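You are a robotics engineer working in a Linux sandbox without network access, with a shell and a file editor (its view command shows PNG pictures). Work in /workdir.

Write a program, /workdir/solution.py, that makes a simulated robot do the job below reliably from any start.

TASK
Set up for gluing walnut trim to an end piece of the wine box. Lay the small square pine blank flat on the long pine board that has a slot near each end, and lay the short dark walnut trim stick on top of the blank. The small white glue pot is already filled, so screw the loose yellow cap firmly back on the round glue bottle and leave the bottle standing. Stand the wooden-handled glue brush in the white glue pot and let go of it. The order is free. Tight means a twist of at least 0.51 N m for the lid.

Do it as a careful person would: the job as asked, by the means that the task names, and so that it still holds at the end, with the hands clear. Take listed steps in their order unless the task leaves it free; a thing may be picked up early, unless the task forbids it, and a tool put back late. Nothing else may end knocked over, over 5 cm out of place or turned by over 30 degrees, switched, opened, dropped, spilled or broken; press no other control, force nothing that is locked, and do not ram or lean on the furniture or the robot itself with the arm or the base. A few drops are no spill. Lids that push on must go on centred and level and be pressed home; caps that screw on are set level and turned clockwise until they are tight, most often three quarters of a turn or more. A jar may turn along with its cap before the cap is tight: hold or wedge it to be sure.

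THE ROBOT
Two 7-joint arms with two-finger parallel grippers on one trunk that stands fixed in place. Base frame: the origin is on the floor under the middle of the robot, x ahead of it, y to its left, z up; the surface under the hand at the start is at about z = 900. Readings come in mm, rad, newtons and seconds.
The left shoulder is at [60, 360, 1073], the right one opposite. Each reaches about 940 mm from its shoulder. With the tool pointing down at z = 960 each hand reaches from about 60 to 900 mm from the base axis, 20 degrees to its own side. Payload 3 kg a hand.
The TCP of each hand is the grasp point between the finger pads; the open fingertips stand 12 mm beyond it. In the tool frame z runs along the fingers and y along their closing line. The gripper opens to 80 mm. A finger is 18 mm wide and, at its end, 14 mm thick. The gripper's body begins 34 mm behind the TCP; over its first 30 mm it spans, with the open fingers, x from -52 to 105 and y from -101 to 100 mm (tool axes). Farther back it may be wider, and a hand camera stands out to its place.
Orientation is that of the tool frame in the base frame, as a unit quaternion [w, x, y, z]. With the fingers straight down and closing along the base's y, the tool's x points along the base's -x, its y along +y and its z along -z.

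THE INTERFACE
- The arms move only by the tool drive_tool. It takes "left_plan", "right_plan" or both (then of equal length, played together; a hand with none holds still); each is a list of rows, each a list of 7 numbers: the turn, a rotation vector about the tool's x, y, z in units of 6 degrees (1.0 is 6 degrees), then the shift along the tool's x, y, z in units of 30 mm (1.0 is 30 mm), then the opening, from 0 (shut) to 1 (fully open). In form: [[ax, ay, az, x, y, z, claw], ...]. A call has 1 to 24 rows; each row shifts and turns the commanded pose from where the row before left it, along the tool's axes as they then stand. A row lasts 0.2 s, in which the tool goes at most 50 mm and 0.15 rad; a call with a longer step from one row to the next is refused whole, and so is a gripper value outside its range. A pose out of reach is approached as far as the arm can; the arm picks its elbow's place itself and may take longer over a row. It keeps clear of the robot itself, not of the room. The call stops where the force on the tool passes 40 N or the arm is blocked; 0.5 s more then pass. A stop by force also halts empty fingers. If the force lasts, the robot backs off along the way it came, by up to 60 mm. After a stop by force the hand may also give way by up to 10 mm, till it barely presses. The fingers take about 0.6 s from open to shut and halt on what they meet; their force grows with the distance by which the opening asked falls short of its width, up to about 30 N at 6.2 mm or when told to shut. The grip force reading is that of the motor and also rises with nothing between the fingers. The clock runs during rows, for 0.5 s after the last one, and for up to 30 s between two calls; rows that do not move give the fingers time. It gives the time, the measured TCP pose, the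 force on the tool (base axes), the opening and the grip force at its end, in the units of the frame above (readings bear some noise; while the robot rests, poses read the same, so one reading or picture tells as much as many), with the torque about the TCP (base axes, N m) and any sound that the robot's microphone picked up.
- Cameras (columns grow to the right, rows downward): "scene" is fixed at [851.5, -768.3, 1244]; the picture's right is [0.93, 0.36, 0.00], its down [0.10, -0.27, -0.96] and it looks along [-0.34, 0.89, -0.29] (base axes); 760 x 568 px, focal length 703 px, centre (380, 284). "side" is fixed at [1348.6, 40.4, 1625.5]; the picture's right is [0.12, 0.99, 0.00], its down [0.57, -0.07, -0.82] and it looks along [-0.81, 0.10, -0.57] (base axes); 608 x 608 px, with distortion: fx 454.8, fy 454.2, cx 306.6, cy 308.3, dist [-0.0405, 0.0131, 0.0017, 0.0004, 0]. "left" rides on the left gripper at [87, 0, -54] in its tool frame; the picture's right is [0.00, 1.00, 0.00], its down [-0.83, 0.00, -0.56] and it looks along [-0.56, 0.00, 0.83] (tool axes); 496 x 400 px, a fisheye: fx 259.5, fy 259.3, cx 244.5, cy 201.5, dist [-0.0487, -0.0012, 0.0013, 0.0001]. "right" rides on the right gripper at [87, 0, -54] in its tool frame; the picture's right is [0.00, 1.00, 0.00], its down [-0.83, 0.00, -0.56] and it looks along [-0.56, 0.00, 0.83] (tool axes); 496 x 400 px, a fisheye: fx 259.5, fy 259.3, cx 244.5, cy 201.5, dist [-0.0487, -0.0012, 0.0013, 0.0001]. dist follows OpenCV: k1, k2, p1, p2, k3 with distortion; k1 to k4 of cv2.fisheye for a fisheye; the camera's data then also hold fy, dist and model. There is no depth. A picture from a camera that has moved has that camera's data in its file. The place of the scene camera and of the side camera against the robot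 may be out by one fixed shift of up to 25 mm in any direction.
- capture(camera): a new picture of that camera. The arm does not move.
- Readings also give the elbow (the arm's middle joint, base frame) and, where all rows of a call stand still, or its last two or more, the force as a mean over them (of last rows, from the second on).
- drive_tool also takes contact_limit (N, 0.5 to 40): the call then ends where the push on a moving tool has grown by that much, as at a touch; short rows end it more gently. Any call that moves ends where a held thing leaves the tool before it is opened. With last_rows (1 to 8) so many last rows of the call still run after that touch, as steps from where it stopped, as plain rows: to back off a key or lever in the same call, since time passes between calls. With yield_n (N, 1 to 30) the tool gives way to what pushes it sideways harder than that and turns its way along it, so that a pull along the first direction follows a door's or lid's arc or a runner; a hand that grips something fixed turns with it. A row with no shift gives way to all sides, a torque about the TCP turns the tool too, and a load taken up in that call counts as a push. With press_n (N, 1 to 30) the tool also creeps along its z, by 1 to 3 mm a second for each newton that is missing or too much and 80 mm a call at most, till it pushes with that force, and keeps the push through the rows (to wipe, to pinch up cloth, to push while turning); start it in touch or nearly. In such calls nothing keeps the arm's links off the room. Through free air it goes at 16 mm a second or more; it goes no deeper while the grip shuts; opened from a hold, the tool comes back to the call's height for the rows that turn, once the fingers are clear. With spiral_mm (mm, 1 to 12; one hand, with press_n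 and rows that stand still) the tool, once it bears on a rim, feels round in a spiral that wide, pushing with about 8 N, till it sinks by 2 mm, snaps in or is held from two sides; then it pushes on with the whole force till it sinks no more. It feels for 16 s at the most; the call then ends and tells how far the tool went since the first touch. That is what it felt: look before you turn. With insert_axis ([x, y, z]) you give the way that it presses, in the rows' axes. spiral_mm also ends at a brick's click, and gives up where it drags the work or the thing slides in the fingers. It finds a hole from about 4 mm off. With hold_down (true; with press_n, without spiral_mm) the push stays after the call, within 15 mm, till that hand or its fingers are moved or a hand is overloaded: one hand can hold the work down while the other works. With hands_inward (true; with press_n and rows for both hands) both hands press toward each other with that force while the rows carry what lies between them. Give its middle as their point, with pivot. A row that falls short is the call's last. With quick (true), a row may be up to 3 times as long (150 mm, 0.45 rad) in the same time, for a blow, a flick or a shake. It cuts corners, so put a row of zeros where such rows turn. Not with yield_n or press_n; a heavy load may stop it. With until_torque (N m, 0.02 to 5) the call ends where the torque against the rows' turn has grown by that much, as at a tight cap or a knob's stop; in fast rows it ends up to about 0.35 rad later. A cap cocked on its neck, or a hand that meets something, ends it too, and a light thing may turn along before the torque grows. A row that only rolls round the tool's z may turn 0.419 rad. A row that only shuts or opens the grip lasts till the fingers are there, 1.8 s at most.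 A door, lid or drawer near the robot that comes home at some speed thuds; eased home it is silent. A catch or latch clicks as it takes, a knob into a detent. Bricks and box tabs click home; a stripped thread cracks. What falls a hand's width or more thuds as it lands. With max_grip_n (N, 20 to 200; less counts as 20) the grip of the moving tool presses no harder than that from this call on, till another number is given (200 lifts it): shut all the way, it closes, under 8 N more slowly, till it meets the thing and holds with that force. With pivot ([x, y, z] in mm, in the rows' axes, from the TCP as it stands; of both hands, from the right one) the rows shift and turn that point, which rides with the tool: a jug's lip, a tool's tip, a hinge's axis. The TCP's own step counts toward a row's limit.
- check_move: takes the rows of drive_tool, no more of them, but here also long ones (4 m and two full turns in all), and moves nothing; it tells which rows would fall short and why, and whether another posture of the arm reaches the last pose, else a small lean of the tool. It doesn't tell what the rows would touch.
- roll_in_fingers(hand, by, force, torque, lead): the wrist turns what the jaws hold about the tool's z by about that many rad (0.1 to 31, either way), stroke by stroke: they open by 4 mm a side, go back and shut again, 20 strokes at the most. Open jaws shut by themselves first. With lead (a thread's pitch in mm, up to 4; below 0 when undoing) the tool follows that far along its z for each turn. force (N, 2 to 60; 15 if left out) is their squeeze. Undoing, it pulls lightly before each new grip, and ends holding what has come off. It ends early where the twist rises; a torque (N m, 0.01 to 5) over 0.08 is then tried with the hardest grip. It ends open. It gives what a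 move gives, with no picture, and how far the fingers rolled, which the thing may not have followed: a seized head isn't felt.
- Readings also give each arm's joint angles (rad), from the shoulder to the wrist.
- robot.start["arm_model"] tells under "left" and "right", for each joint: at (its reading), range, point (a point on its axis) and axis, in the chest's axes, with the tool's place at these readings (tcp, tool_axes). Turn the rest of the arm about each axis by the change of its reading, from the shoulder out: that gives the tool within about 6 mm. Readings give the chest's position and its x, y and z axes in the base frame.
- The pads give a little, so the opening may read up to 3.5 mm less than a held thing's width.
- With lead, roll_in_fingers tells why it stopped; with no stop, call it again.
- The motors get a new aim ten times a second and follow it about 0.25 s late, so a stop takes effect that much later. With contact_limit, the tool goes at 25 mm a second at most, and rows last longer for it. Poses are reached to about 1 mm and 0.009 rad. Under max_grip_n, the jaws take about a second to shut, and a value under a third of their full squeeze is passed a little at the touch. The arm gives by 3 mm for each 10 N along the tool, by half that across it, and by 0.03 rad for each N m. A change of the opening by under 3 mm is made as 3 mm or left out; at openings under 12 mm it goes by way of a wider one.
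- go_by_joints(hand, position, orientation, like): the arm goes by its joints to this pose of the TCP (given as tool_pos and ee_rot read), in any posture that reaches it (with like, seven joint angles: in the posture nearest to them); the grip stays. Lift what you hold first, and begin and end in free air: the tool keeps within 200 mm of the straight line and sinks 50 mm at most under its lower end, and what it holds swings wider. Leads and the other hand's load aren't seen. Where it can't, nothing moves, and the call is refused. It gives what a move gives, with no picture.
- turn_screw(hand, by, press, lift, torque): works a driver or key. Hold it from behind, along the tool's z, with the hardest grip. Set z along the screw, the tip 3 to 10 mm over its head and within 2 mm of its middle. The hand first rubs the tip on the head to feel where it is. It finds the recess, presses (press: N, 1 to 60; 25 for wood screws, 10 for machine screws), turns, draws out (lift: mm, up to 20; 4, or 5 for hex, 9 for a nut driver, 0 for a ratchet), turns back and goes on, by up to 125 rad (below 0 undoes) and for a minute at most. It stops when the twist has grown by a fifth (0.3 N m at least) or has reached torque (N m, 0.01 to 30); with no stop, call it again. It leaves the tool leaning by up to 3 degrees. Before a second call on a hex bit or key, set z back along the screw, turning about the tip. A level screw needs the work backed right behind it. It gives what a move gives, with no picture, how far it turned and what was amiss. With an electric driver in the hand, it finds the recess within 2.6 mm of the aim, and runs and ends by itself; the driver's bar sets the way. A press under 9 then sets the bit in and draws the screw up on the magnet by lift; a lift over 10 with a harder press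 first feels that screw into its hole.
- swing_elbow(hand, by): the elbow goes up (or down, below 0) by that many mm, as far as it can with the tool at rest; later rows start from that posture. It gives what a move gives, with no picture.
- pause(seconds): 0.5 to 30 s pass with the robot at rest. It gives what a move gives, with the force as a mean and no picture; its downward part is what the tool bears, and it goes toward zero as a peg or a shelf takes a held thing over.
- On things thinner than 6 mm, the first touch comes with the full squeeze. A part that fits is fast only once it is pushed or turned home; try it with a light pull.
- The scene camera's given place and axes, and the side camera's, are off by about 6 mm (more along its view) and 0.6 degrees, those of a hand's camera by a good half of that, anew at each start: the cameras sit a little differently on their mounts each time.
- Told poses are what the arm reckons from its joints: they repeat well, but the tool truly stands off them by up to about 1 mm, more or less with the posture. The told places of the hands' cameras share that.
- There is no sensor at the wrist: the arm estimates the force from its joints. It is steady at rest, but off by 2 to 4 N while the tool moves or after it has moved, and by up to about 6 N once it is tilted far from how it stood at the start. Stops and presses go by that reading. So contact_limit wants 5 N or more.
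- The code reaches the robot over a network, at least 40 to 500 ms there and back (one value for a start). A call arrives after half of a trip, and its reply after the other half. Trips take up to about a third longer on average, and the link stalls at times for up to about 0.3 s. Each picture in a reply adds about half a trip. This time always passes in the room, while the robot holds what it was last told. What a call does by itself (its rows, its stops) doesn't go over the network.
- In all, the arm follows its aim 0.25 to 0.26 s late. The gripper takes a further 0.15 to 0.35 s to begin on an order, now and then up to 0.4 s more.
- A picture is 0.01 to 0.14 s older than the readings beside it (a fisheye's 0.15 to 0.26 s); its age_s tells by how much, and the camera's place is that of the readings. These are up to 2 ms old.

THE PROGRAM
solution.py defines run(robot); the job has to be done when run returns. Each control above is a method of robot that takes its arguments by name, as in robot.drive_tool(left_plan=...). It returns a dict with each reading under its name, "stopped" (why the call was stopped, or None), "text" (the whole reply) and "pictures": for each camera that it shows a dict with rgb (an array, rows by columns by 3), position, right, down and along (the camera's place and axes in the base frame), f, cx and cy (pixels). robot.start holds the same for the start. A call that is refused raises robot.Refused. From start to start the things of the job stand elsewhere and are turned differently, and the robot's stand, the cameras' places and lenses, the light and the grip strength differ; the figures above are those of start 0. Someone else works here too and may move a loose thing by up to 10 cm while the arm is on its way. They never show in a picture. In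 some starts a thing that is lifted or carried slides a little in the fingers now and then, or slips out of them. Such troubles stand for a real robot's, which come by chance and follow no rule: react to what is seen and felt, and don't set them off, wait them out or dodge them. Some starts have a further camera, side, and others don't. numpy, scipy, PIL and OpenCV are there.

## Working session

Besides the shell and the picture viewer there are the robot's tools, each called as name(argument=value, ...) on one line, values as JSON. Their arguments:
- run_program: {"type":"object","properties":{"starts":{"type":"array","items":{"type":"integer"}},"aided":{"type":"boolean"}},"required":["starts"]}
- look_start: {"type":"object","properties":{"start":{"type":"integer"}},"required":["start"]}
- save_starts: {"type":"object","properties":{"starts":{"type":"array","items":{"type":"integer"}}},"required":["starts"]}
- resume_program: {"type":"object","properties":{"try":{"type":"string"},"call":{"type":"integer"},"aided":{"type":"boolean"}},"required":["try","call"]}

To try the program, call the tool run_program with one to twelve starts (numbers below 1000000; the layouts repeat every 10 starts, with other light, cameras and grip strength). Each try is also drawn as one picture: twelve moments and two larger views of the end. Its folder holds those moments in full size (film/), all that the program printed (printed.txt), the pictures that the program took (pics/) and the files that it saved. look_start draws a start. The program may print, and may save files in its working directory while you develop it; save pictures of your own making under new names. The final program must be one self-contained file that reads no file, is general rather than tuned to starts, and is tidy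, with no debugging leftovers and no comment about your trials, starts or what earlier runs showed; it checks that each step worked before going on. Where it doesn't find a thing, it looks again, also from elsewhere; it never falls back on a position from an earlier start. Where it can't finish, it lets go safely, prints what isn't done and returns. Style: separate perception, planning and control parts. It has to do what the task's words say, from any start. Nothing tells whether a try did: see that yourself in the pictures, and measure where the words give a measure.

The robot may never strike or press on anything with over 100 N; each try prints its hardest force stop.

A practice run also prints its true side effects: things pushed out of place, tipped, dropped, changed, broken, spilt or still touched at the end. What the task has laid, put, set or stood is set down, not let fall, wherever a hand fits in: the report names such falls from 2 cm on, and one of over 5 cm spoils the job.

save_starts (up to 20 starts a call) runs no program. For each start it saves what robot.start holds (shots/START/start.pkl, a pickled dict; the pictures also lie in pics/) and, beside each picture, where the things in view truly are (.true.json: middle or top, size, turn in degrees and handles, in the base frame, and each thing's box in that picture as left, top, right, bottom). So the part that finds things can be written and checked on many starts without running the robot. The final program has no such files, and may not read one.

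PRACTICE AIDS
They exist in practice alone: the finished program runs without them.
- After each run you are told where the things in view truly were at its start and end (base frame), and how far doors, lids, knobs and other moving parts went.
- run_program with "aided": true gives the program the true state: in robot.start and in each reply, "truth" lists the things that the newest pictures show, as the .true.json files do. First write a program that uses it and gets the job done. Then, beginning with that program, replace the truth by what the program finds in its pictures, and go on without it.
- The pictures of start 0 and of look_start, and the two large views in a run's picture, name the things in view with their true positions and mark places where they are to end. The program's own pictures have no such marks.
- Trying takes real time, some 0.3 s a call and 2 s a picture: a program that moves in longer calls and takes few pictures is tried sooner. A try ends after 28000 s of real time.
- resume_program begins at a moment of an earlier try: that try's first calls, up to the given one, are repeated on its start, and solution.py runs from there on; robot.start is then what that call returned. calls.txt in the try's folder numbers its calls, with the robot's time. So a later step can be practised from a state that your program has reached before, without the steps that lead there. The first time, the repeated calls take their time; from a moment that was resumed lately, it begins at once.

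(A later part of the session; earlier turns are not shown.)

View /workdir/runs/012_start20/film.png

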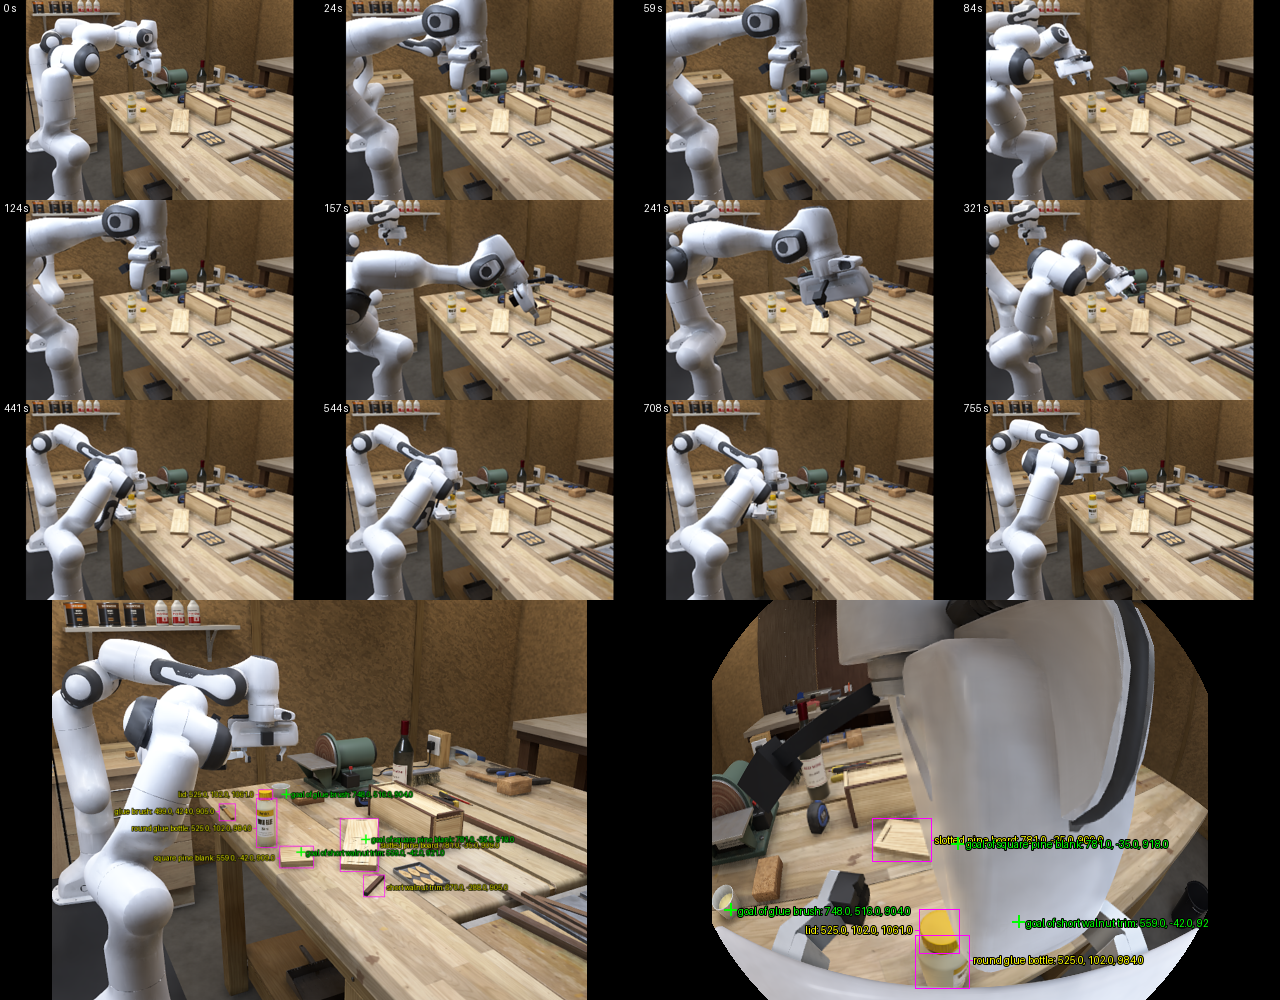

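```bash
cd /workdir/dev && wc -l p*.py dbg.py && cat p0_base.py p7_rig.py
```

```text
  111 p0_base.py
  188 p1_view.py
  113 p2_bench.py
  213 p3_things.py
  109 p4_body.py
  234 p5_plan.py
  290 p6_ways.py
   99 p7_rig.py
  267 p8_worker.py
  260 p9_job.py
   60 dbg.py
 1944 total
"""Sets up for gluing: blank on the board, trim on the blank, cap on the bottle, brush in the pot.

The file has four parts: perception (pictures to places), planning (places to motions),
control (motions to robot calls) and the job (the steps, their checks and retries).
Lengths are in mm, angles in degrees unless they are joint angles.
"""
import itertools
from contextlib import contextmanager
from dataclasses import dataclass, field, replace
from functools import partial

import cv2
import numpy as np
from scipy import ndimage, optimize
from scipy.spatial.transform import Rotation

HANDS = ("left", "right")
UP = np.array([0.0, 0.0, 1.0])
BENCH = 900.0


class Trouble(Exception):
    """A step went otherwise than planned."""


def other(hand):
    return HANDS[1 - HANDS.index(hand)]


def unit(vector):
    return np.asarray(vector, float) / np.linalg.norm(vector)


def heading(degrees):
    return np.array([np.cos(np.radians(degrees)), np.sin(np.radians(degrees)), 0.0])


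def bearing(vector):
    return float(np.degrees(np.arctan2(vector[1], vector[0])))


def wrap(degrees, period=360.0):
    return (degrees + period / 2) % period - period / 2


def turn(axis, degrees):
    return Rotation.from_rotvec(unit(axis) * np.radians(degrees)).as_matrix()


def at_height(point, z):
    return np.array([point[0], point[1], z], float)


@dataclass(frozen=True)
class Pose:
    """A place and an orientation, whose axes are the columns of R."""
    p: np.ndarray
    R: np.ndarray

    @staticmethod
    def facing(point, z, x):
        z = unit(z)
        x = unit(x - z * (x @ z))
        return Pose(np.asarray(point, float), np.column_stack([x, np.cross(z, x), z]))

    @staticmethod
    def down(point, yaw, lean=0.0):
        """Fingers down, the camera looking towards `yaw`; `lean` swings the fingers to the camera's side."""
        return Pose(np.asarray(point, float), Pose.facing(point, -UP, -heading(yaw)).R @ turn([0, 1, 0], lean))

    def __matmul__(self, inner):
        return Pose(self.p + self.R @ inner.p, self.R @ inner.R)

    def inverse(self):
        return Pose(-self.R.T @ self.p, self.R.T)

    def carry(self, points):
        return np.asarray(points, float) @ self.R.T + self.p

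    def local(self, points):
        return (np.asarray(points, float) - self.p) @ self.R

    def shifted(self, by):
        return Pose(self.p + by, self.R)

    def raised(self, by):
        return self.shifted(UP * by)

    def backed(self, by):
        return self.shifted(-self.R[:, 2] * by)

    def swung(self, axis, degrees, about=None):
        about = self.p if about is None else about
        rotation = turn(axis, degrees)
        return Pose(about + rotation @ (self.p - about), rotation @ self.R)

    def gap(self, to):
        """The distance and the angle to another pose."""
        cosine = (np.trace(self.R.T @ to.R) - 1) / 2
        return float(np.linalg.norm(to.p - self.p)), float(np.degrees(np.arccos(np.clip(cosine, -1, 1))))

    def line_to(self, to, step, angle_step):
        """Evenly spaced poses from just after this one up to the other."""
        distance, angle = self.gap(to)
        count = max(1, int(np.ceil(max(distance / step, angle / angle_step))))
        shares = np.arange(1, count + 1) / count
        whole = Rotation.from_matrix(self.R.T @ to.R).as_rotvec()
        turns = Rotation.from_rotvec(shares[:, None] * whole).as_matrix()
        return [Pose(self.p + share * (to.p - self.p), self.R @ part) for share, part in zip(shares, turns)]


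# ---------------------------------------------------------------- control

BRISK, CAREFUL, STEADY, SLOW = 32.0, 22.0, 14.0, 5.0


class Rig:
    """The robot's calls, in terms of poses. Paces are in mm for each row."""

    def __init__(self, robot):
        self.robot, self.readings = robot, dict(robot.start)
        self.claws = {hand: min(1.0, self.width(hand) / 80) for hand in HANDS}
        self.mounts = {hand: Pose(np.zeros(3), np.eye(3)) for hand in HANDS}

    def call(self, control, **arguments):
        try:
            reply = getattr(self.robot, control)(**arguments)
        except self.robot.Refused as refusal:
            raise Trouble(f"{control} was refused: {refusal}") from refusal
        self.readings.update(reply)
        return reply

    def pose(self, hand):
        w, x, y, z = self.readings[hand + "_ee_rot"]
        return Pose(np.array(self.readings[hand + "_tool_pos"], float), Rotation.from_quat([x, y, z, w]).as_matrix())

    def posture(self, hand):
        return np.array(self.readings[hand + "_joint angles"], float)

    def width(self, hand):
        return float(self.readings[hand + "_width"])

    def rows(self, hand, poses):
        rows = []
        for before, after in zip([self.pose(hand)] + poses, poses):
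            step = before.inverse() @ after
            spin = Rotation.from_matrix(step.R).as_rotvec() / np.radians(6)
            rows.append([float(value) for value in (*spin, *step.p / 30, self.claws[hand])])
        return rows

    def drive(self, hand, poses, **options):
        """Runs the tool through closely spaced poses; tells why it was stopped, if it was."""
        rows = self.rows(hand, poses)
        for first in range(0, len(rows), 24):
            stopped = self.call("drive_tool", **{hand + "_plan": rows[first:first + 24]}, **options)["stopped"]
            if stopped:
                return stopped
        return None

    def move(self, hand, goal, pace=BRISK, within=4.0):
        """Goes straight to a pose through free air, and corrects until it is there."""
        for _ in range(4):
            stopped = self.drive(hand, self.pose(hand).line_to(goal, pace, min(8.0, pace / 2)))
            if stopped:
                raise Trouble(f"the {hand} hand was stopped: {stopped}")
            distance, angle = self.pose(hand).gap(goal)
            if distance <= within and angle <= max(within, 0.7):
                return
            pace = min(pace, STEADY)
        if distance > max(within, 2.5) or angle > max(within, 2):
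            raise Trouble(f"the {hand} hand fell short by {distance:.0f} mm and {angle:.0f} degrees")

    def jaws(self, hand, opening, rows=1):
        """Sets the opening (0 grips) and gives the width reached."""
        self.claws[hand] = min(1.0, opening / 80)
        self.drive(hand, [self.pose(hand)] * rows)
        return self.width(hand)

    def swing(self, hand, pose, posture):
        """Goes by the joints to a posture nearby."""
        x, y, z, w = Rotation.from_matrix(pose.R).as_quat().tolist()
        reply = self.call("go_by_joints", hand=hand, position=pose.p.tolist(), orientation=[w, x, y, z], like=posture.tolist())
        if reply["stopped"]:
            raise Trouble(f"the {hand} arm was stopped: {reply['stopped']}")

    def press(self, hand, force, rows=6, **options):
        """Creeps along the fingers until they push with this force."""
        return self.drive(hand, [self.pose(hand)] * rows, press_n=force, **options)

    def borne(self, hand):
        """The upward force on the tool at rest."""
        return self.call("pause", seconds=0.6)[hand + "_mean force"][2]

    def twist(self, hand, count=6):
        """The torque about the vertical on the tool at rest."""
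        return float(np.mean([self.call("pause", seconds=0.5)[hand + "_moment"][2] for _ in range(count)]))

    def touch_down(self, hand, pose):
        """Lowers what the hand holds in small steps, from just over a pose, until it bears on something."""
        self.move(hand, pose.raised(5), SLOW, 0.8)
        free = self.borne(hand)
        for height in np.arange(3.5, -7, -1.0):
            self.drive(hand, [pose.raised(height)])
            if self.borne(hand) - free > 3:
                return True
        return False

    def look(self, hand):
        self.call("pause", seconds=0.5)
        return View(hand, self.call("capture", camera=hand)["pictures"][hand], self.width(hand), self.mounts)
```

```bash
cd /workdir/dev && cat p8_worker.py p9_job.py
```

```text
# ---------------------------------------------------------------- the job: moving about and keeping track of things

THINGS = ("board", "bottle", "pot", "cap", "brush", "trim", "blank")


class Mover:
    """Moves the arms along checked ways."""

    def __init__(self, robot):
        self.rig = Rig(robot)
        chest = Pose(np.array(robot.start["chest position"], float), np.array(robot.start["chest axes"], float).T)
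        self.arms = {hand: Arm(robot.start["arm_model"][hand], chest) for hand in HANDS}
        self.planner = Planner(self.arms)
        self.ways = Ways(self.planner)
        self.rests = {hand: self.rest_posture(hand) for hand in HANDS}
        self.held = {}
        self.trails = {hand: [] for hand in HANDS}

    @property
    def space(self):
        return self.planner.space

    @property
    def things(self):
        return self.space.things

    def rest_posture(self, hand):
        arm = self.arms[hand]
        outward = 50 * np.sign(arm.shoulder[1])
        pose = Pose.down(at_height(arm.shoulder + 380 * heading(outward), 1330), outward)
        return arm.solve(pose.p[None], pose.R[None], arm.at[None], 40)[0][0]

    def body(self, hand):
        return self.planner.body(hand, self.rig.posture(hand))

    def feasible(self, plans, bodies=None, anew=True):
        """The plans that work, with the other arm at rest unless it holds something or its body is given."""
        usual = {hand: self.body(hand)[:-len(HAND_HULL)] if hand in self.held else
                 self.planner.body(hand, self.rests[hand]) if anew else self.body(hand) for hand in HANDS}
        return self.planner.feasible(plans, {hand: self.rig.posture(hand) for hand in HANDS}, usual | (bodies or {}), anew)

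    def best(self, plans, **options):
        return next(self.feasible(plans, **options), None)

    def travel(self, hand, goal):
        """Brings the arm to a posture in short hops; tells whether there was a way."""
        arm = self.arms[hand]
        for _ in range(4):
            start = self.rig.posture(hand)
            route = self.planner.route(hand, start, goal, Stop(None, self.rig.width(hand)), self.body(other(hand)))
            if route is None:
                return False
            hops = []
            for a, b in zip([start] + route, route):
                count = int((np.abs(b - a) / [0.7, 0.6, 0.7, 0.7, 1.0, 0.9, 2.0]).max()) + 1
                hops += list(np.linspace(a, b, count + 1)[1:])
            for done, hop in enumerate(hops, 1):
                self.rig.swing(hand, arm.pose(hop), hop)
                if done < len(hops) and np.abs(self.rig.posture(hand) - hop).max() > 0.3:
                    break
            else:
                return True
        return False

    def rest(self, hand):
        if np.abs(self.rig.posture(hand) - self.rests[hand]).max() > 0.3 and not self.travel(hand, self.rests[hand]):
            raise Trouble(f"the {hand} arm finds no way to its rest")

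    def onward(self, plan, after):
        """The rest of a plan from where the arm is and with the things where they are now known to be; None if it fails."""
        stops = plan.draft()
        if stops is None:
            return None
        remaining = dict(itertools.dropwhile(lambda item: item[0] != after, stops.items()))
        remaining[after] = replace(stops[after], pose=self.rig.pose(plan.hand))
        return self.best([Plan(plan.hand, remaining.copy)], anew=False) and replace(plan, stops=stops)

    def begin(self, plans):
        """Brings a hand to the first stop of the first plan that it finds a way to and can go on with."""
        for plan in itertools.islice(plans, 8):
            if other(plan.hand) not in self.held:
                self.rest(other(plan.hand))
            first = next(iter(plan.stops))
            if self.travel(plan.hand, plan.postures[first]) and self.onward(plan, first):
                return plan
        return None

    def go(self, plan, *names, pace=BRISK, within=4.0):
        for name in names:
            self.trails[plan.hand].append(self.rig.pose(plan.hand))
            self.rig.move(plan.hand, plan[name], pace, within)

    def grip(self, hand, name, width):
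        reached = self.rig.jaws(hand, 0)
        if not width - 6 < reached < width + 3:
            self.rig.jaws(hand, min(80, max(reached, width) + 12))
            raise Trouble(f"the fingers closed to {reached:.0f} mm on the {name}")
        self.held[hand], self.trails[hand] = name, []

    def release(self, hand, opening):
        self.rig.jaws(hand, min(opening, self.rig.width(hand) + 7))
        self.held.pop(hand, None)
        self.rig.jaws(hand, opening)

    def withdraw(self, hand):
        """Backs the hand out and lifts it into free air."""
        pose, opening = self.rig.pose(hand), self.rig.width(hand)
        top = ENTRY + 40 * (1 + pose.R[2, 2])
        if pose.p[2] < top - 10:
            near = tuple(name for name, thing in self.things.items()
                         if thing.distance(pose.carry(hand_balls(opening)[:, :3])).min() < 4)
            exits = [Plan(hand, partial(self.exit_stops, hand, back, top - lower, near), abs(back - 30) / 30 + lower / 25)
                     for back in (30, 0, 70) for lower in (0, 30, 60)]
            plan = self.best(exits, anew=False) or replace(exits[0], stops=exits[0].draft())
            self.go(plan, "back", pace=STEADY)
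            self.go(plan, "up", within=15)
        self.rig.jaws(hand, 80)

    def exit_stops(self, hand, back, height, touching):
        pose = self.rig.pose(hand)
        stop = partial(Stop, opening=self.rig.width(hand), touching=touching)
        return {"here": stop(pose), "back": stop(pose.backed(back)), "up": stop(self.ways.entry(hand, pose.backed(back), height).pose)}


class Watcher(Mover):
    """Finds the things and keeps track of where they are."""

    def stations(self, shift):
        """Places for survey pictures on a triangular lattice: (hand, eye, yaw)."""
        stations = []
        for row, column in itertools.product(range(-1, 5), range(-6, 7)):
            eye = np.array([50 + 170.0 * row + shift, 200.0 * column + 100 * (row % 2) + shift, SURVEY_HEIGHT])
            hand = "left" if eye[1] >= 0 else "right"
            outward = (eye - self.arms[hand].shoulder)[:2]
            if 260 < np.linalg.norm(outward) < 770 and (row > 0 or abs(eye[1]) > 500):
                yaw = bearing(outward) + (180 if np.linalg.norm(outward) > 600 else 90 * (column % 3 - 1))
                stations.append((hand, eye, yaw))
        return stations

    def visit(self, stations):
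        views = []
        for hand in HANDS:
            left = [station[1:] for station in stations if station[0] == hand]
            while left:
                eye, yaw = left.pop(int(np.argmin([np.linalg.norm(eye - self.rig.pose(hand).p) for eye, _ in left])))
                if self.begin(self.feasible(self.ways.surveys(hand, eye, yaw))):
                    views.append(self.rig.look(hand))
        return views

    @staticmethod
    def overlooks(bench, eye):
        top = bench.grid.points(BENCH)[bench.bare]
        return bench.depth(eye) > -120 and np.linalg.norm((top - eye)[:, :2], axis=1).min() < 220

    def survey(self):
        """Maps the bench outwards from where the hands start, and finds the things on it."""
        starts = [self.rig.pose(hand) for hand in HANDS]
        for hand, pose in zip(HANDS, starts):
            self.rig.move(hand, Pose(at_height(pose.p, 1300), pose.R), within=15)
        stations, views = self.stations(0), []
        due = [n for n, (_, eye, _) in enumerate(stations) if min(np.linalg.norm((eye - pose.p)[:2]) for pose in starts) < 240]
        visited = set()
        while due:
            views += self.visit([stations[n] for n in due])
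            visited.update(due)
            calibrate(views, self.rig.mounts)
            bench = map_bench(views)
            due = [n for n, (_, eye, _) in enumerate(stations) if n not in visited and self.overlooks(bench, eye)]
        self.planner.space = Space(bench)
        calibrate(views + self.low_views(), self.rig.mounts)
        found = {}
        for shift in (None, 60, -60):
            views = views if shift is None else self.sweep(shift)
            for name in (name for name in THINGS if name not in found):
                thing = search(views, name, bench.whole(2.5), found, bench)
                found.update({name: thing} if certain(thing) else {})
            if len(found) == len(THINGS):
                break
        self.planner.space = Space(bench, found)

    def sweep(self, shift):
        """New survey pictures of the whole bench."""
        return self.visit([station for station in self.stations(shift) if self.overlooks(self.space.bench, station[1])])

    def low_views(self):
        """Close pictures of bare bench from opposite sides, which pin down the cameras' places."""
        bench, views = self.space.bench, []
        inland = ndimage.distance_transform_edt(bench.bare, bench.grid.cell)
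        spots = bench.grid.points(BENCH)
        for hand in HANDS:
            outward = (spots - self.arms[hand].shoulder)[..., :2]
            merit = np.minimum(inland, 120) - np.abs(np.linalg.norm(outward, axis=-1) - 560) / 2
            spot = spots[np.unravel_index(np.where(bench.bare, merit, -np.inf).argmax(), merit.shape)]
            for swing in (-90, 90):
                plan = self.begin(self.feasible(self.ways.dips(hand, spot, bearing(spot - self.arms[hand].shoulder) + swing)))
                if plan:
                    self.go(plan, "low")
                    views.append(self.rig.look(hand))
                    self.go(plan, "entry")
        return views

    def others(self, name):
        return {each: self.things[each] for each in THINGS if each in self.things and each != name}

    def locate(self, views, name, radius):
        """The best match for a thing: where it was, or else within the radius."""
        thing = fit(views, self.things[name])
        if certain(thing):
            return thing
        return search(views, thing.name, Grid.around(self.things[name].foot, radius, 2.5), self.others(name), self.space.bench)

    def views_round(self, point, count=3):
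        views = []
        first = bearing(point - self.arms[HANDS[int(point[1] < 0)]].shoulder)
        for n in range(count):
            plan = self.begin(self.feasible(self.ways.looks(point, first + 360 * (n - 1) / count)))
            views += [self.rig.look(plan.hand)] if plan else []
        return views

    def inspect(self, *names):
        """Looks round the first thing's last place, and over the whole bench for any that is not found there."""
        views, everywhere = self.views_round(self.things[names[0]].foot), None
        for name in names:
            thing = self.locate(views, name, 200)
            if not certain(thing):
                everywhere = everywhere or self.sweep(self.planner.random.uniform(-60, 60))
                thing = search(everywhere, thing.name, self.space.bench.whole(2.5), self.others(name), self.space.bench)
            if not certain(thing):
                raise Trouble(f"the {name} is not to be seen")
            self.things[name] = thing

    def watch(self, hand, exactly=None, roughly=(), load=NO_LOAD):
        """Looks once and notes what has been moved. The named things must still be where they were; one is measured."""
        view = self.rig.look(hand)
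        if len(load):
            view.hide(self.rig.pose(hand).carry(load[:, :3]))
        for name, known in self.others(self.held.get(hand)).items():
            ray, wanted = known.top - view.pose.p, name == exactly or name in roughly
            if known.name not in OUTLINES or not (wanted or np.linalg.norm(ray[:2]) < -1.2 * ray[2]):
                continue
            seen = fit([view], known)
            if name != exactly and (seen.sighted < (0.3 if wanted else 0.9) or seen.score > 0.7 * SURE[known.name]):
                continue
            seen = self.locate([view], name, 140)
            if certain(seen, 0 if name == exactly else 0.12):
                self.things[name] = seen
            elif wanted:
                raise Trouble(f"the {name} is not where it was")
            if wanted and np.linalg.norm(seen.foot - known.foot) > 12:
                raise Trouble(f"the {name} has been moved")

    def approach(self, plans, name, measure=True):
        """Brings a hand to the hover stop of a plan, checking by sight on the way that the plan still holds."""
        plan = self.begin(plans)
        if plan is None:
            raise Trouble(f"no way to the {name} was found")
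        self.watch(plan.hand)
        plan = self.renewed(plan, "entry")
        self.go(plan, "hover", within=6)
        self.watch(plan.hand, *([name] if measure else [None, (name,)]))
        return self.renewed(plan, "hover")

    def renewed(self, plan, after):
        plan = self.onward(plan, after)
        if plan is None:
            raise Trouble("the way on is blocked")
        return plan
# ---------------------------------------------------------------- the job: its steps

ATTEMPTS = 6
TIGHT, FIRM = 0.51, 0.68


class Job(Watcher):
    def __init__(self, robot):
        super().__init__(robot)
        self.bottle_home = None
        self.twist = 0.0

    def take(self, name, plans):
        """Grips a thing from above."""
        plan = self.approach(plans, name)
        self.rig.jaws(plan.hand, plan.stops["grip"].opening)
        self.go(plan, "above", pace=STEADY, within=1.5)
        self.go(plan, "grip", pace=SLOW, within=1.0)
        self.grip(plan.hand, name, WIDTHS[self.things[name].name])
        return plan

    def transfer(self, name, plans):
        """Picks a thing up and sets it down."""
        plan = self.take(name, plans)
        self.go(plan, "lift", "via", "over", pace=CAREFUL)
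        self.watch(plan.hand, load=plan.stops["over"].load)
        plan = self.renewed(plan, "over")
        self.rig.move(plan.hand, plan["set"].raised(12), STEADY)
        self.go(plan, "set", pace=3, within=1.5)
        self.release(plan.hand, plan.stops["away"].opening)
        frame = plan["set"] @ plan["grip"].inverse() @ self.things[name].frame
        self.things[name] = replace(self.things[name], foot=frame.p, yaw=bearing(frame.R[:, 0]))
        self.go(plan, "away", pace=STEADY)
        self.withdraw(plan.hand)

    def make_room(self, find_plan, names):
        """Unless there is a plan already, moves one of the named things so that there is."""
        if find_plan():
            return
        for name in (name for name in names if name in self.things and self.things[name].name in WIDTHS):
            swings = (0, 60, -60, 120, -120) if name == "brush" else (0,)
            for place, swing in itertools.product(self.ways.spare_places(name), swings):
                place = replace(place, yaw=place.yaw + swing)
                turns = (0, 40, -40, 80, -80) if name in ROUND else (0,)
                moves = self.ways.moves(name, [(partial(replace, place, yaw=place.yaw + by), abs(by) / 100) for by in turns])
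                with self.space.supposing(**{name: place}):
                    helps = find_plan()
                if helps and self.best(moves):
                    if name == "bottle":
                        self.bottle_home = self.bottle_home or self.things[name]
                    return self.transfer(name, self.feasible(moves))
        raise Trouble("there is no room to work")

    def holdings(self, cappings):
        """The ways to hold the bottle that leave the other hand one of the `cappings`."""
        for hold in self.feasible(self.ways.bottle_holdings()):
            links, hand = np.split(self.planner.body(hold.hand, hold.postures["grip"]), [-len(HAND_HULL)])
            with self.space.supposing(holder=Balls(hand)):
                works = self.best(cappings(other(hold.hand)), bodies={hold.hand: links})
            if works:
                yield hold

    def cap_bottle(self):
        def can_seat():
            with self.space.supposing(cap=None):
                return next(self.holdings(self.ways.cap_seatings), None)

        self.make_room(can_seat, ("bottle",))
        if "cap" in self.things:
            self.make_room(lambda: next(self.holdings(self.ways.cappings), None), ("cap",))
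        hold = self.approach(self.holdings(self.ways.cappings), "bottle")
        self.go(hold, "front", pace=STEADY, within=2)
        self.go(hold, "grip", pace=SLOW, within=1.2)
        self.grip(hold.hand, "bottle", SIZES["bottle"][0])
        self.things["holder"] = Balls(self.body(hold.hand)[-len(HAND_HULL):])
        plan = self.take("cap", self.feasible(self.ways.cappings(other(hold.hand))))
        self.go(plan, "lift", "near", pace=CAREFUL)
        self.watch(plan.hand, "bottle", load=plan.stops["near"].load)
        plan = self.renewed(plan, "near")
        self.seat_cap(plan)
        self.twist = self.screw(plan)
        self.let_go()
        self.inspect("bottle")

    def seat_cap(self, plan):
        self.go(plan, "over", pace=STEADY, within=0.6)
        self.rig.move(plan.hand, plan["seat"].raised(15), SLOW, 0.6)
        for spiral in ({}, {"spiral_mm": 5}, {"spiral_mm": 8}):
            self.rig.press(plan.hand, 8, 8, **spiral)
            if self.rig.pose(plan.hand).p[2] < plan["seat"].p[2] + 7:
                self.held.pop(plan.hand)
                del self.things["cap"]
                self.things["bottle"] = replace(self.things["bottle"], name="capped bottle")
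                return
        raise Trouble("the cap does not go over the neck")

    def screw(self, plan):
        """Turns the seated cap clockwise, stroke by stroke, until it is tight; gives the twist reached."""
        hand, twist = plan.hand, 0.0
        start = Pose(at_height(self.rig.pose(hand).p, plan["seat"].p[2] - 1), plan["seat"].R)
        for _ in range(8):
            self.rig.jaws(hand, 50)
            self.rig.move(hand, start, STEADY, 1.2)
            slack = self.rig.twist(hand)
            if self.rig.jaws(hand, 0) < WIDTHS["cap"] - 4:
                raise Trouble("the cap is not on the neck")
            while (left := STROKE - start.gap(self.rig.pose(hand))[1]) > 5:
                pose, near = self.rig.pose(hand), twist > 0.25
                goal = pose.swung(UP, -min(left, 3.5 if near else 96))
                self.rig.drive(hand, pose.line_to(goal, 1, 4), press_n=8, **({} if near else {"until_torque": 0.45}))
                twist = self.rig.twist(hand) - slack
                if twist >= FIRM:
                    return twist
            if twist > TIGHT + 0.04:
                break
        return twist

    def return_bottle(self):
        home = self.bottle_home
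        places = [(partial(replace, self.things["bottle"], foot=home.foot, yaw=home.yaw + by), abs(by) / 20) for by in (0, -15, 15)]
        self.transfer("bottle", self.feasible(self.ways.moves("bottle", places)))
        self.inspect("bottle")
        if np.linalg.norm(self.things["bottle"].foot - home.foot) < 25:
            self.bottle_home = None

    def drag(self, goal):
        plan = self.approach(self.feasible(self.ways.blank_drags(goal)), "blank")
        self.rig.jaws(plan.hand, plan.stops["touch"].opening)
        self.go(plan, "above", pace=STEADY, within=1.5)
        self.rig.move(plan.hand, plan["touch"].raised(5), SLOW, 1.5)
        self.rig.press(plan.hand, 7)
        pose = self.rig.pose(plan.hand)
        via, end = (Pose(at_height(plan[name].p, pose.p[2]), plan[name].R) for name in ("via", "end"))
        if self.rig.drive(plan.hand, pose.line_to(via, 9, 3) + via.line_to(end, 9, 3) + [end] * 2, press_n=7):
            raise Trouble("the blank does not slide")
        self.things["blank"] = goal
        self.rig.move(plan.hand, self.rig.pose(plan.hand).raised(25), SLOW, 12)
        self.rig.jaws(plan.hand, 80)
        self.go(plan, "away")
        self.watch(plan.hand, "blank")
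        self.withdraw(plan.hand)

    def edge_place(self):
        """The place at the bench's edge that the blank is best dragged to, to be laid from there."""
        found = []
        for taking in itertools.islice(self.feasible(self.ways.edge_takings()), 60):
            hand, place, side, roll = taking.draft.args
            with self.space.supposing(blank=place):
                laying = self.best(self.ways.blank_layings([hand], [side], [roll]))
            dragging = laying and self.best(self.ways.blank_drags(place))
            if dragging:
                found.append((taking.cost + laying.cost + dragging.cost, place))
            if len(found) == 8:
                break
        return min(found, key=lambda entry: entry[0])[1] if found else None

    def lay_blank(self):
        blank, board = self.things["blank"], self.things["board"]
        if blank.foot[2] > BENCH + 2:
            self.drag(Thing("blank", board.top, blank.yaw + wrap(board.yaw - blank.yaw, 90)))
            return self.inspect("board", "blank")
        if not self.best(self.ways.blank_layings()):
            self.make_room(self.edge_place, ("trim", "cap", "brush", "bottle"))
            self.drag(self.edge_place())
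        plan = self.approach(self.feasible(self.ways.blank_layings()), "blank", measure=False)
        self.rig.jaws(plan.hand, plan.stops["grip"].opening)
        self.go(plan, "front", pace=STEADY, within=1.5)
        self.go(plan, "grip", pace=4, within=1.0)
        self.grip(plan.hand, "blank", WIDTHS["blank"])
        self.go(plan, "lift", "tipping", "tipped", pace=STEADY)
        self.go(plan, "via", "over", pace=CAREFUL)
        self.watch(plan.hand, roughly=("board",), load=plan.stops["over"].load)
        self.rig.move(plan.hand, plan["set"].raised(10), STEADY)
        self.go(plan, "set", pace=3, within=1.5)
        self.release(plan.hand, 45)
        self.rig.jaws(plan.hand, 80)
        self.things["blank"] = Thing("blank", board.top, blank.yaw)
        self.go(plan, "steep", pace=8, within=1.5)
        self.go(plan, "low", "out", pace=3, within=1.5)
        self.go(plan, "away", pace=STEADY)
        self.withdraw(plan.hand)
        self.inspect("board", "blank")

    def lay_trim(self):
        self.make_room(lambda: self.best(self.ways.trim_layings()), ("trim", "bottle"))
        self.transfer("trim", self.feasible(self.ways.trim_layings()))
        self.inspect("blank", "trim")

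    def stand_brush(self):
        self.make_room(lambda: self.best(self.ways.brush_standings()), ("brush", "bottle"))
        plan = self.take("brush", self.feasible(self.ways.brush_standings()))
        self.go(plan, "lift", "turning", "turned", "tipped", "near", pace=CAREFUL)
        self.watch(plan.hand, roughly=("pot",), load=plan.stops["near"].load)
        self.go(plan, "over", pace=STEADY, within=1.0)
        if not self.rig.touch_down(plan.hand, plan["set"]):
            raise Trouble("the brush does not reach the pot's floor")
        self.release(plan.hand, plan.stops["away"].opening)
        self.things["brush"] = Thing("upright brush", self.things["pot"].foot + UP * POT_FLOOR)
        self.go(plan, "away", pace=8)
        self.withdraw(plan.hand)
        self.check_brush()

    def check_brush(self):
        pot = self.things["pot"]
        if sum(handle_shows(view, pot) for view in self.views_round(pot.top)) < 2:
            self.things["brush"] = Thing("brush", pot.foot)
            self.inspect("brush", "pot")

    def let_go(self):
        """Puts back what is still carried, the way it came, and takes the hands clear."""
        for hand in sorted(HANDS, key=lambda hand: self.rig.pose(hand).R[2, 2]):
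            name = self.held.get(hand)
            if name and self.rig.jaws(hand, 0, 4) < 4:
                self.things[name] = replace(self.things[name], foot=at_height(self.rig.pose(hand).p, BENCH))
            elif name:
                for pose in self.trails[hand][::-1]:
                    self.rig.move(hand, pose, STEADY, 2.5)
            if name or self.rig.claws[hand] == 0:
                self.release(hand, min(80, self.rig.width(hand) + 14))
            self.withdraw(hand)
        self.things.pop("holder", None)

    def lies_on(self, name, base, along, across):
        offset = self.things[base].frame.local(self.things[name].foot) - UP * SIZES[base][2]
        return bool((np.abs(offset) < [along, across, 2]).all())

    def steps(self):
        """(what it does, the things that it needs, whether it is done, the step)"""
        return [("screwing the cap tight", ("bottle", "cap"), lambda: self.twist >= TIGHT, self.cap_bottle),
                ("putting the bottle back", ("bottle",), lambda: self.bottle_home is None, self.return_bottle),
                ("laying the blank on the board", ("blank", "board"), lambda: self.lies_on("blank", "board", 20, 10), self.lay_blank),
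                ("laying the trim on the blank", ("trim", "blank"), lambda: self.lies_on("trim", "blank", 15, 15), self.lay_trim),
                ("standing the brush in the pot", ("brush", "pot"), lambda: self.things["brush"].name != "brush", self.stand_brush)]

    def work(self):
        self.survey()
        for what, names, done, step in self.steps():
            for _ in range(ATTEMPTS):
                if done():
                    break
                try:
                    step()
                except Trouble as trouble:
                    print(f"While {what}: {trouble}.")
                    self.let_go()
                    for name in names:
                        if name in self.things and self.things[name].name in OUTLINES:
                            self.inspect(name)


def run(robot):
    job = Job(robot)
    try:
        job.work()
    except Trouble as trouble:
        print(f"Stopped: {trouble}.")
        job.let_go()
    for what, _, done, _ in job.steps():
        if not done():
            print(f"Not done: {what}.")
```

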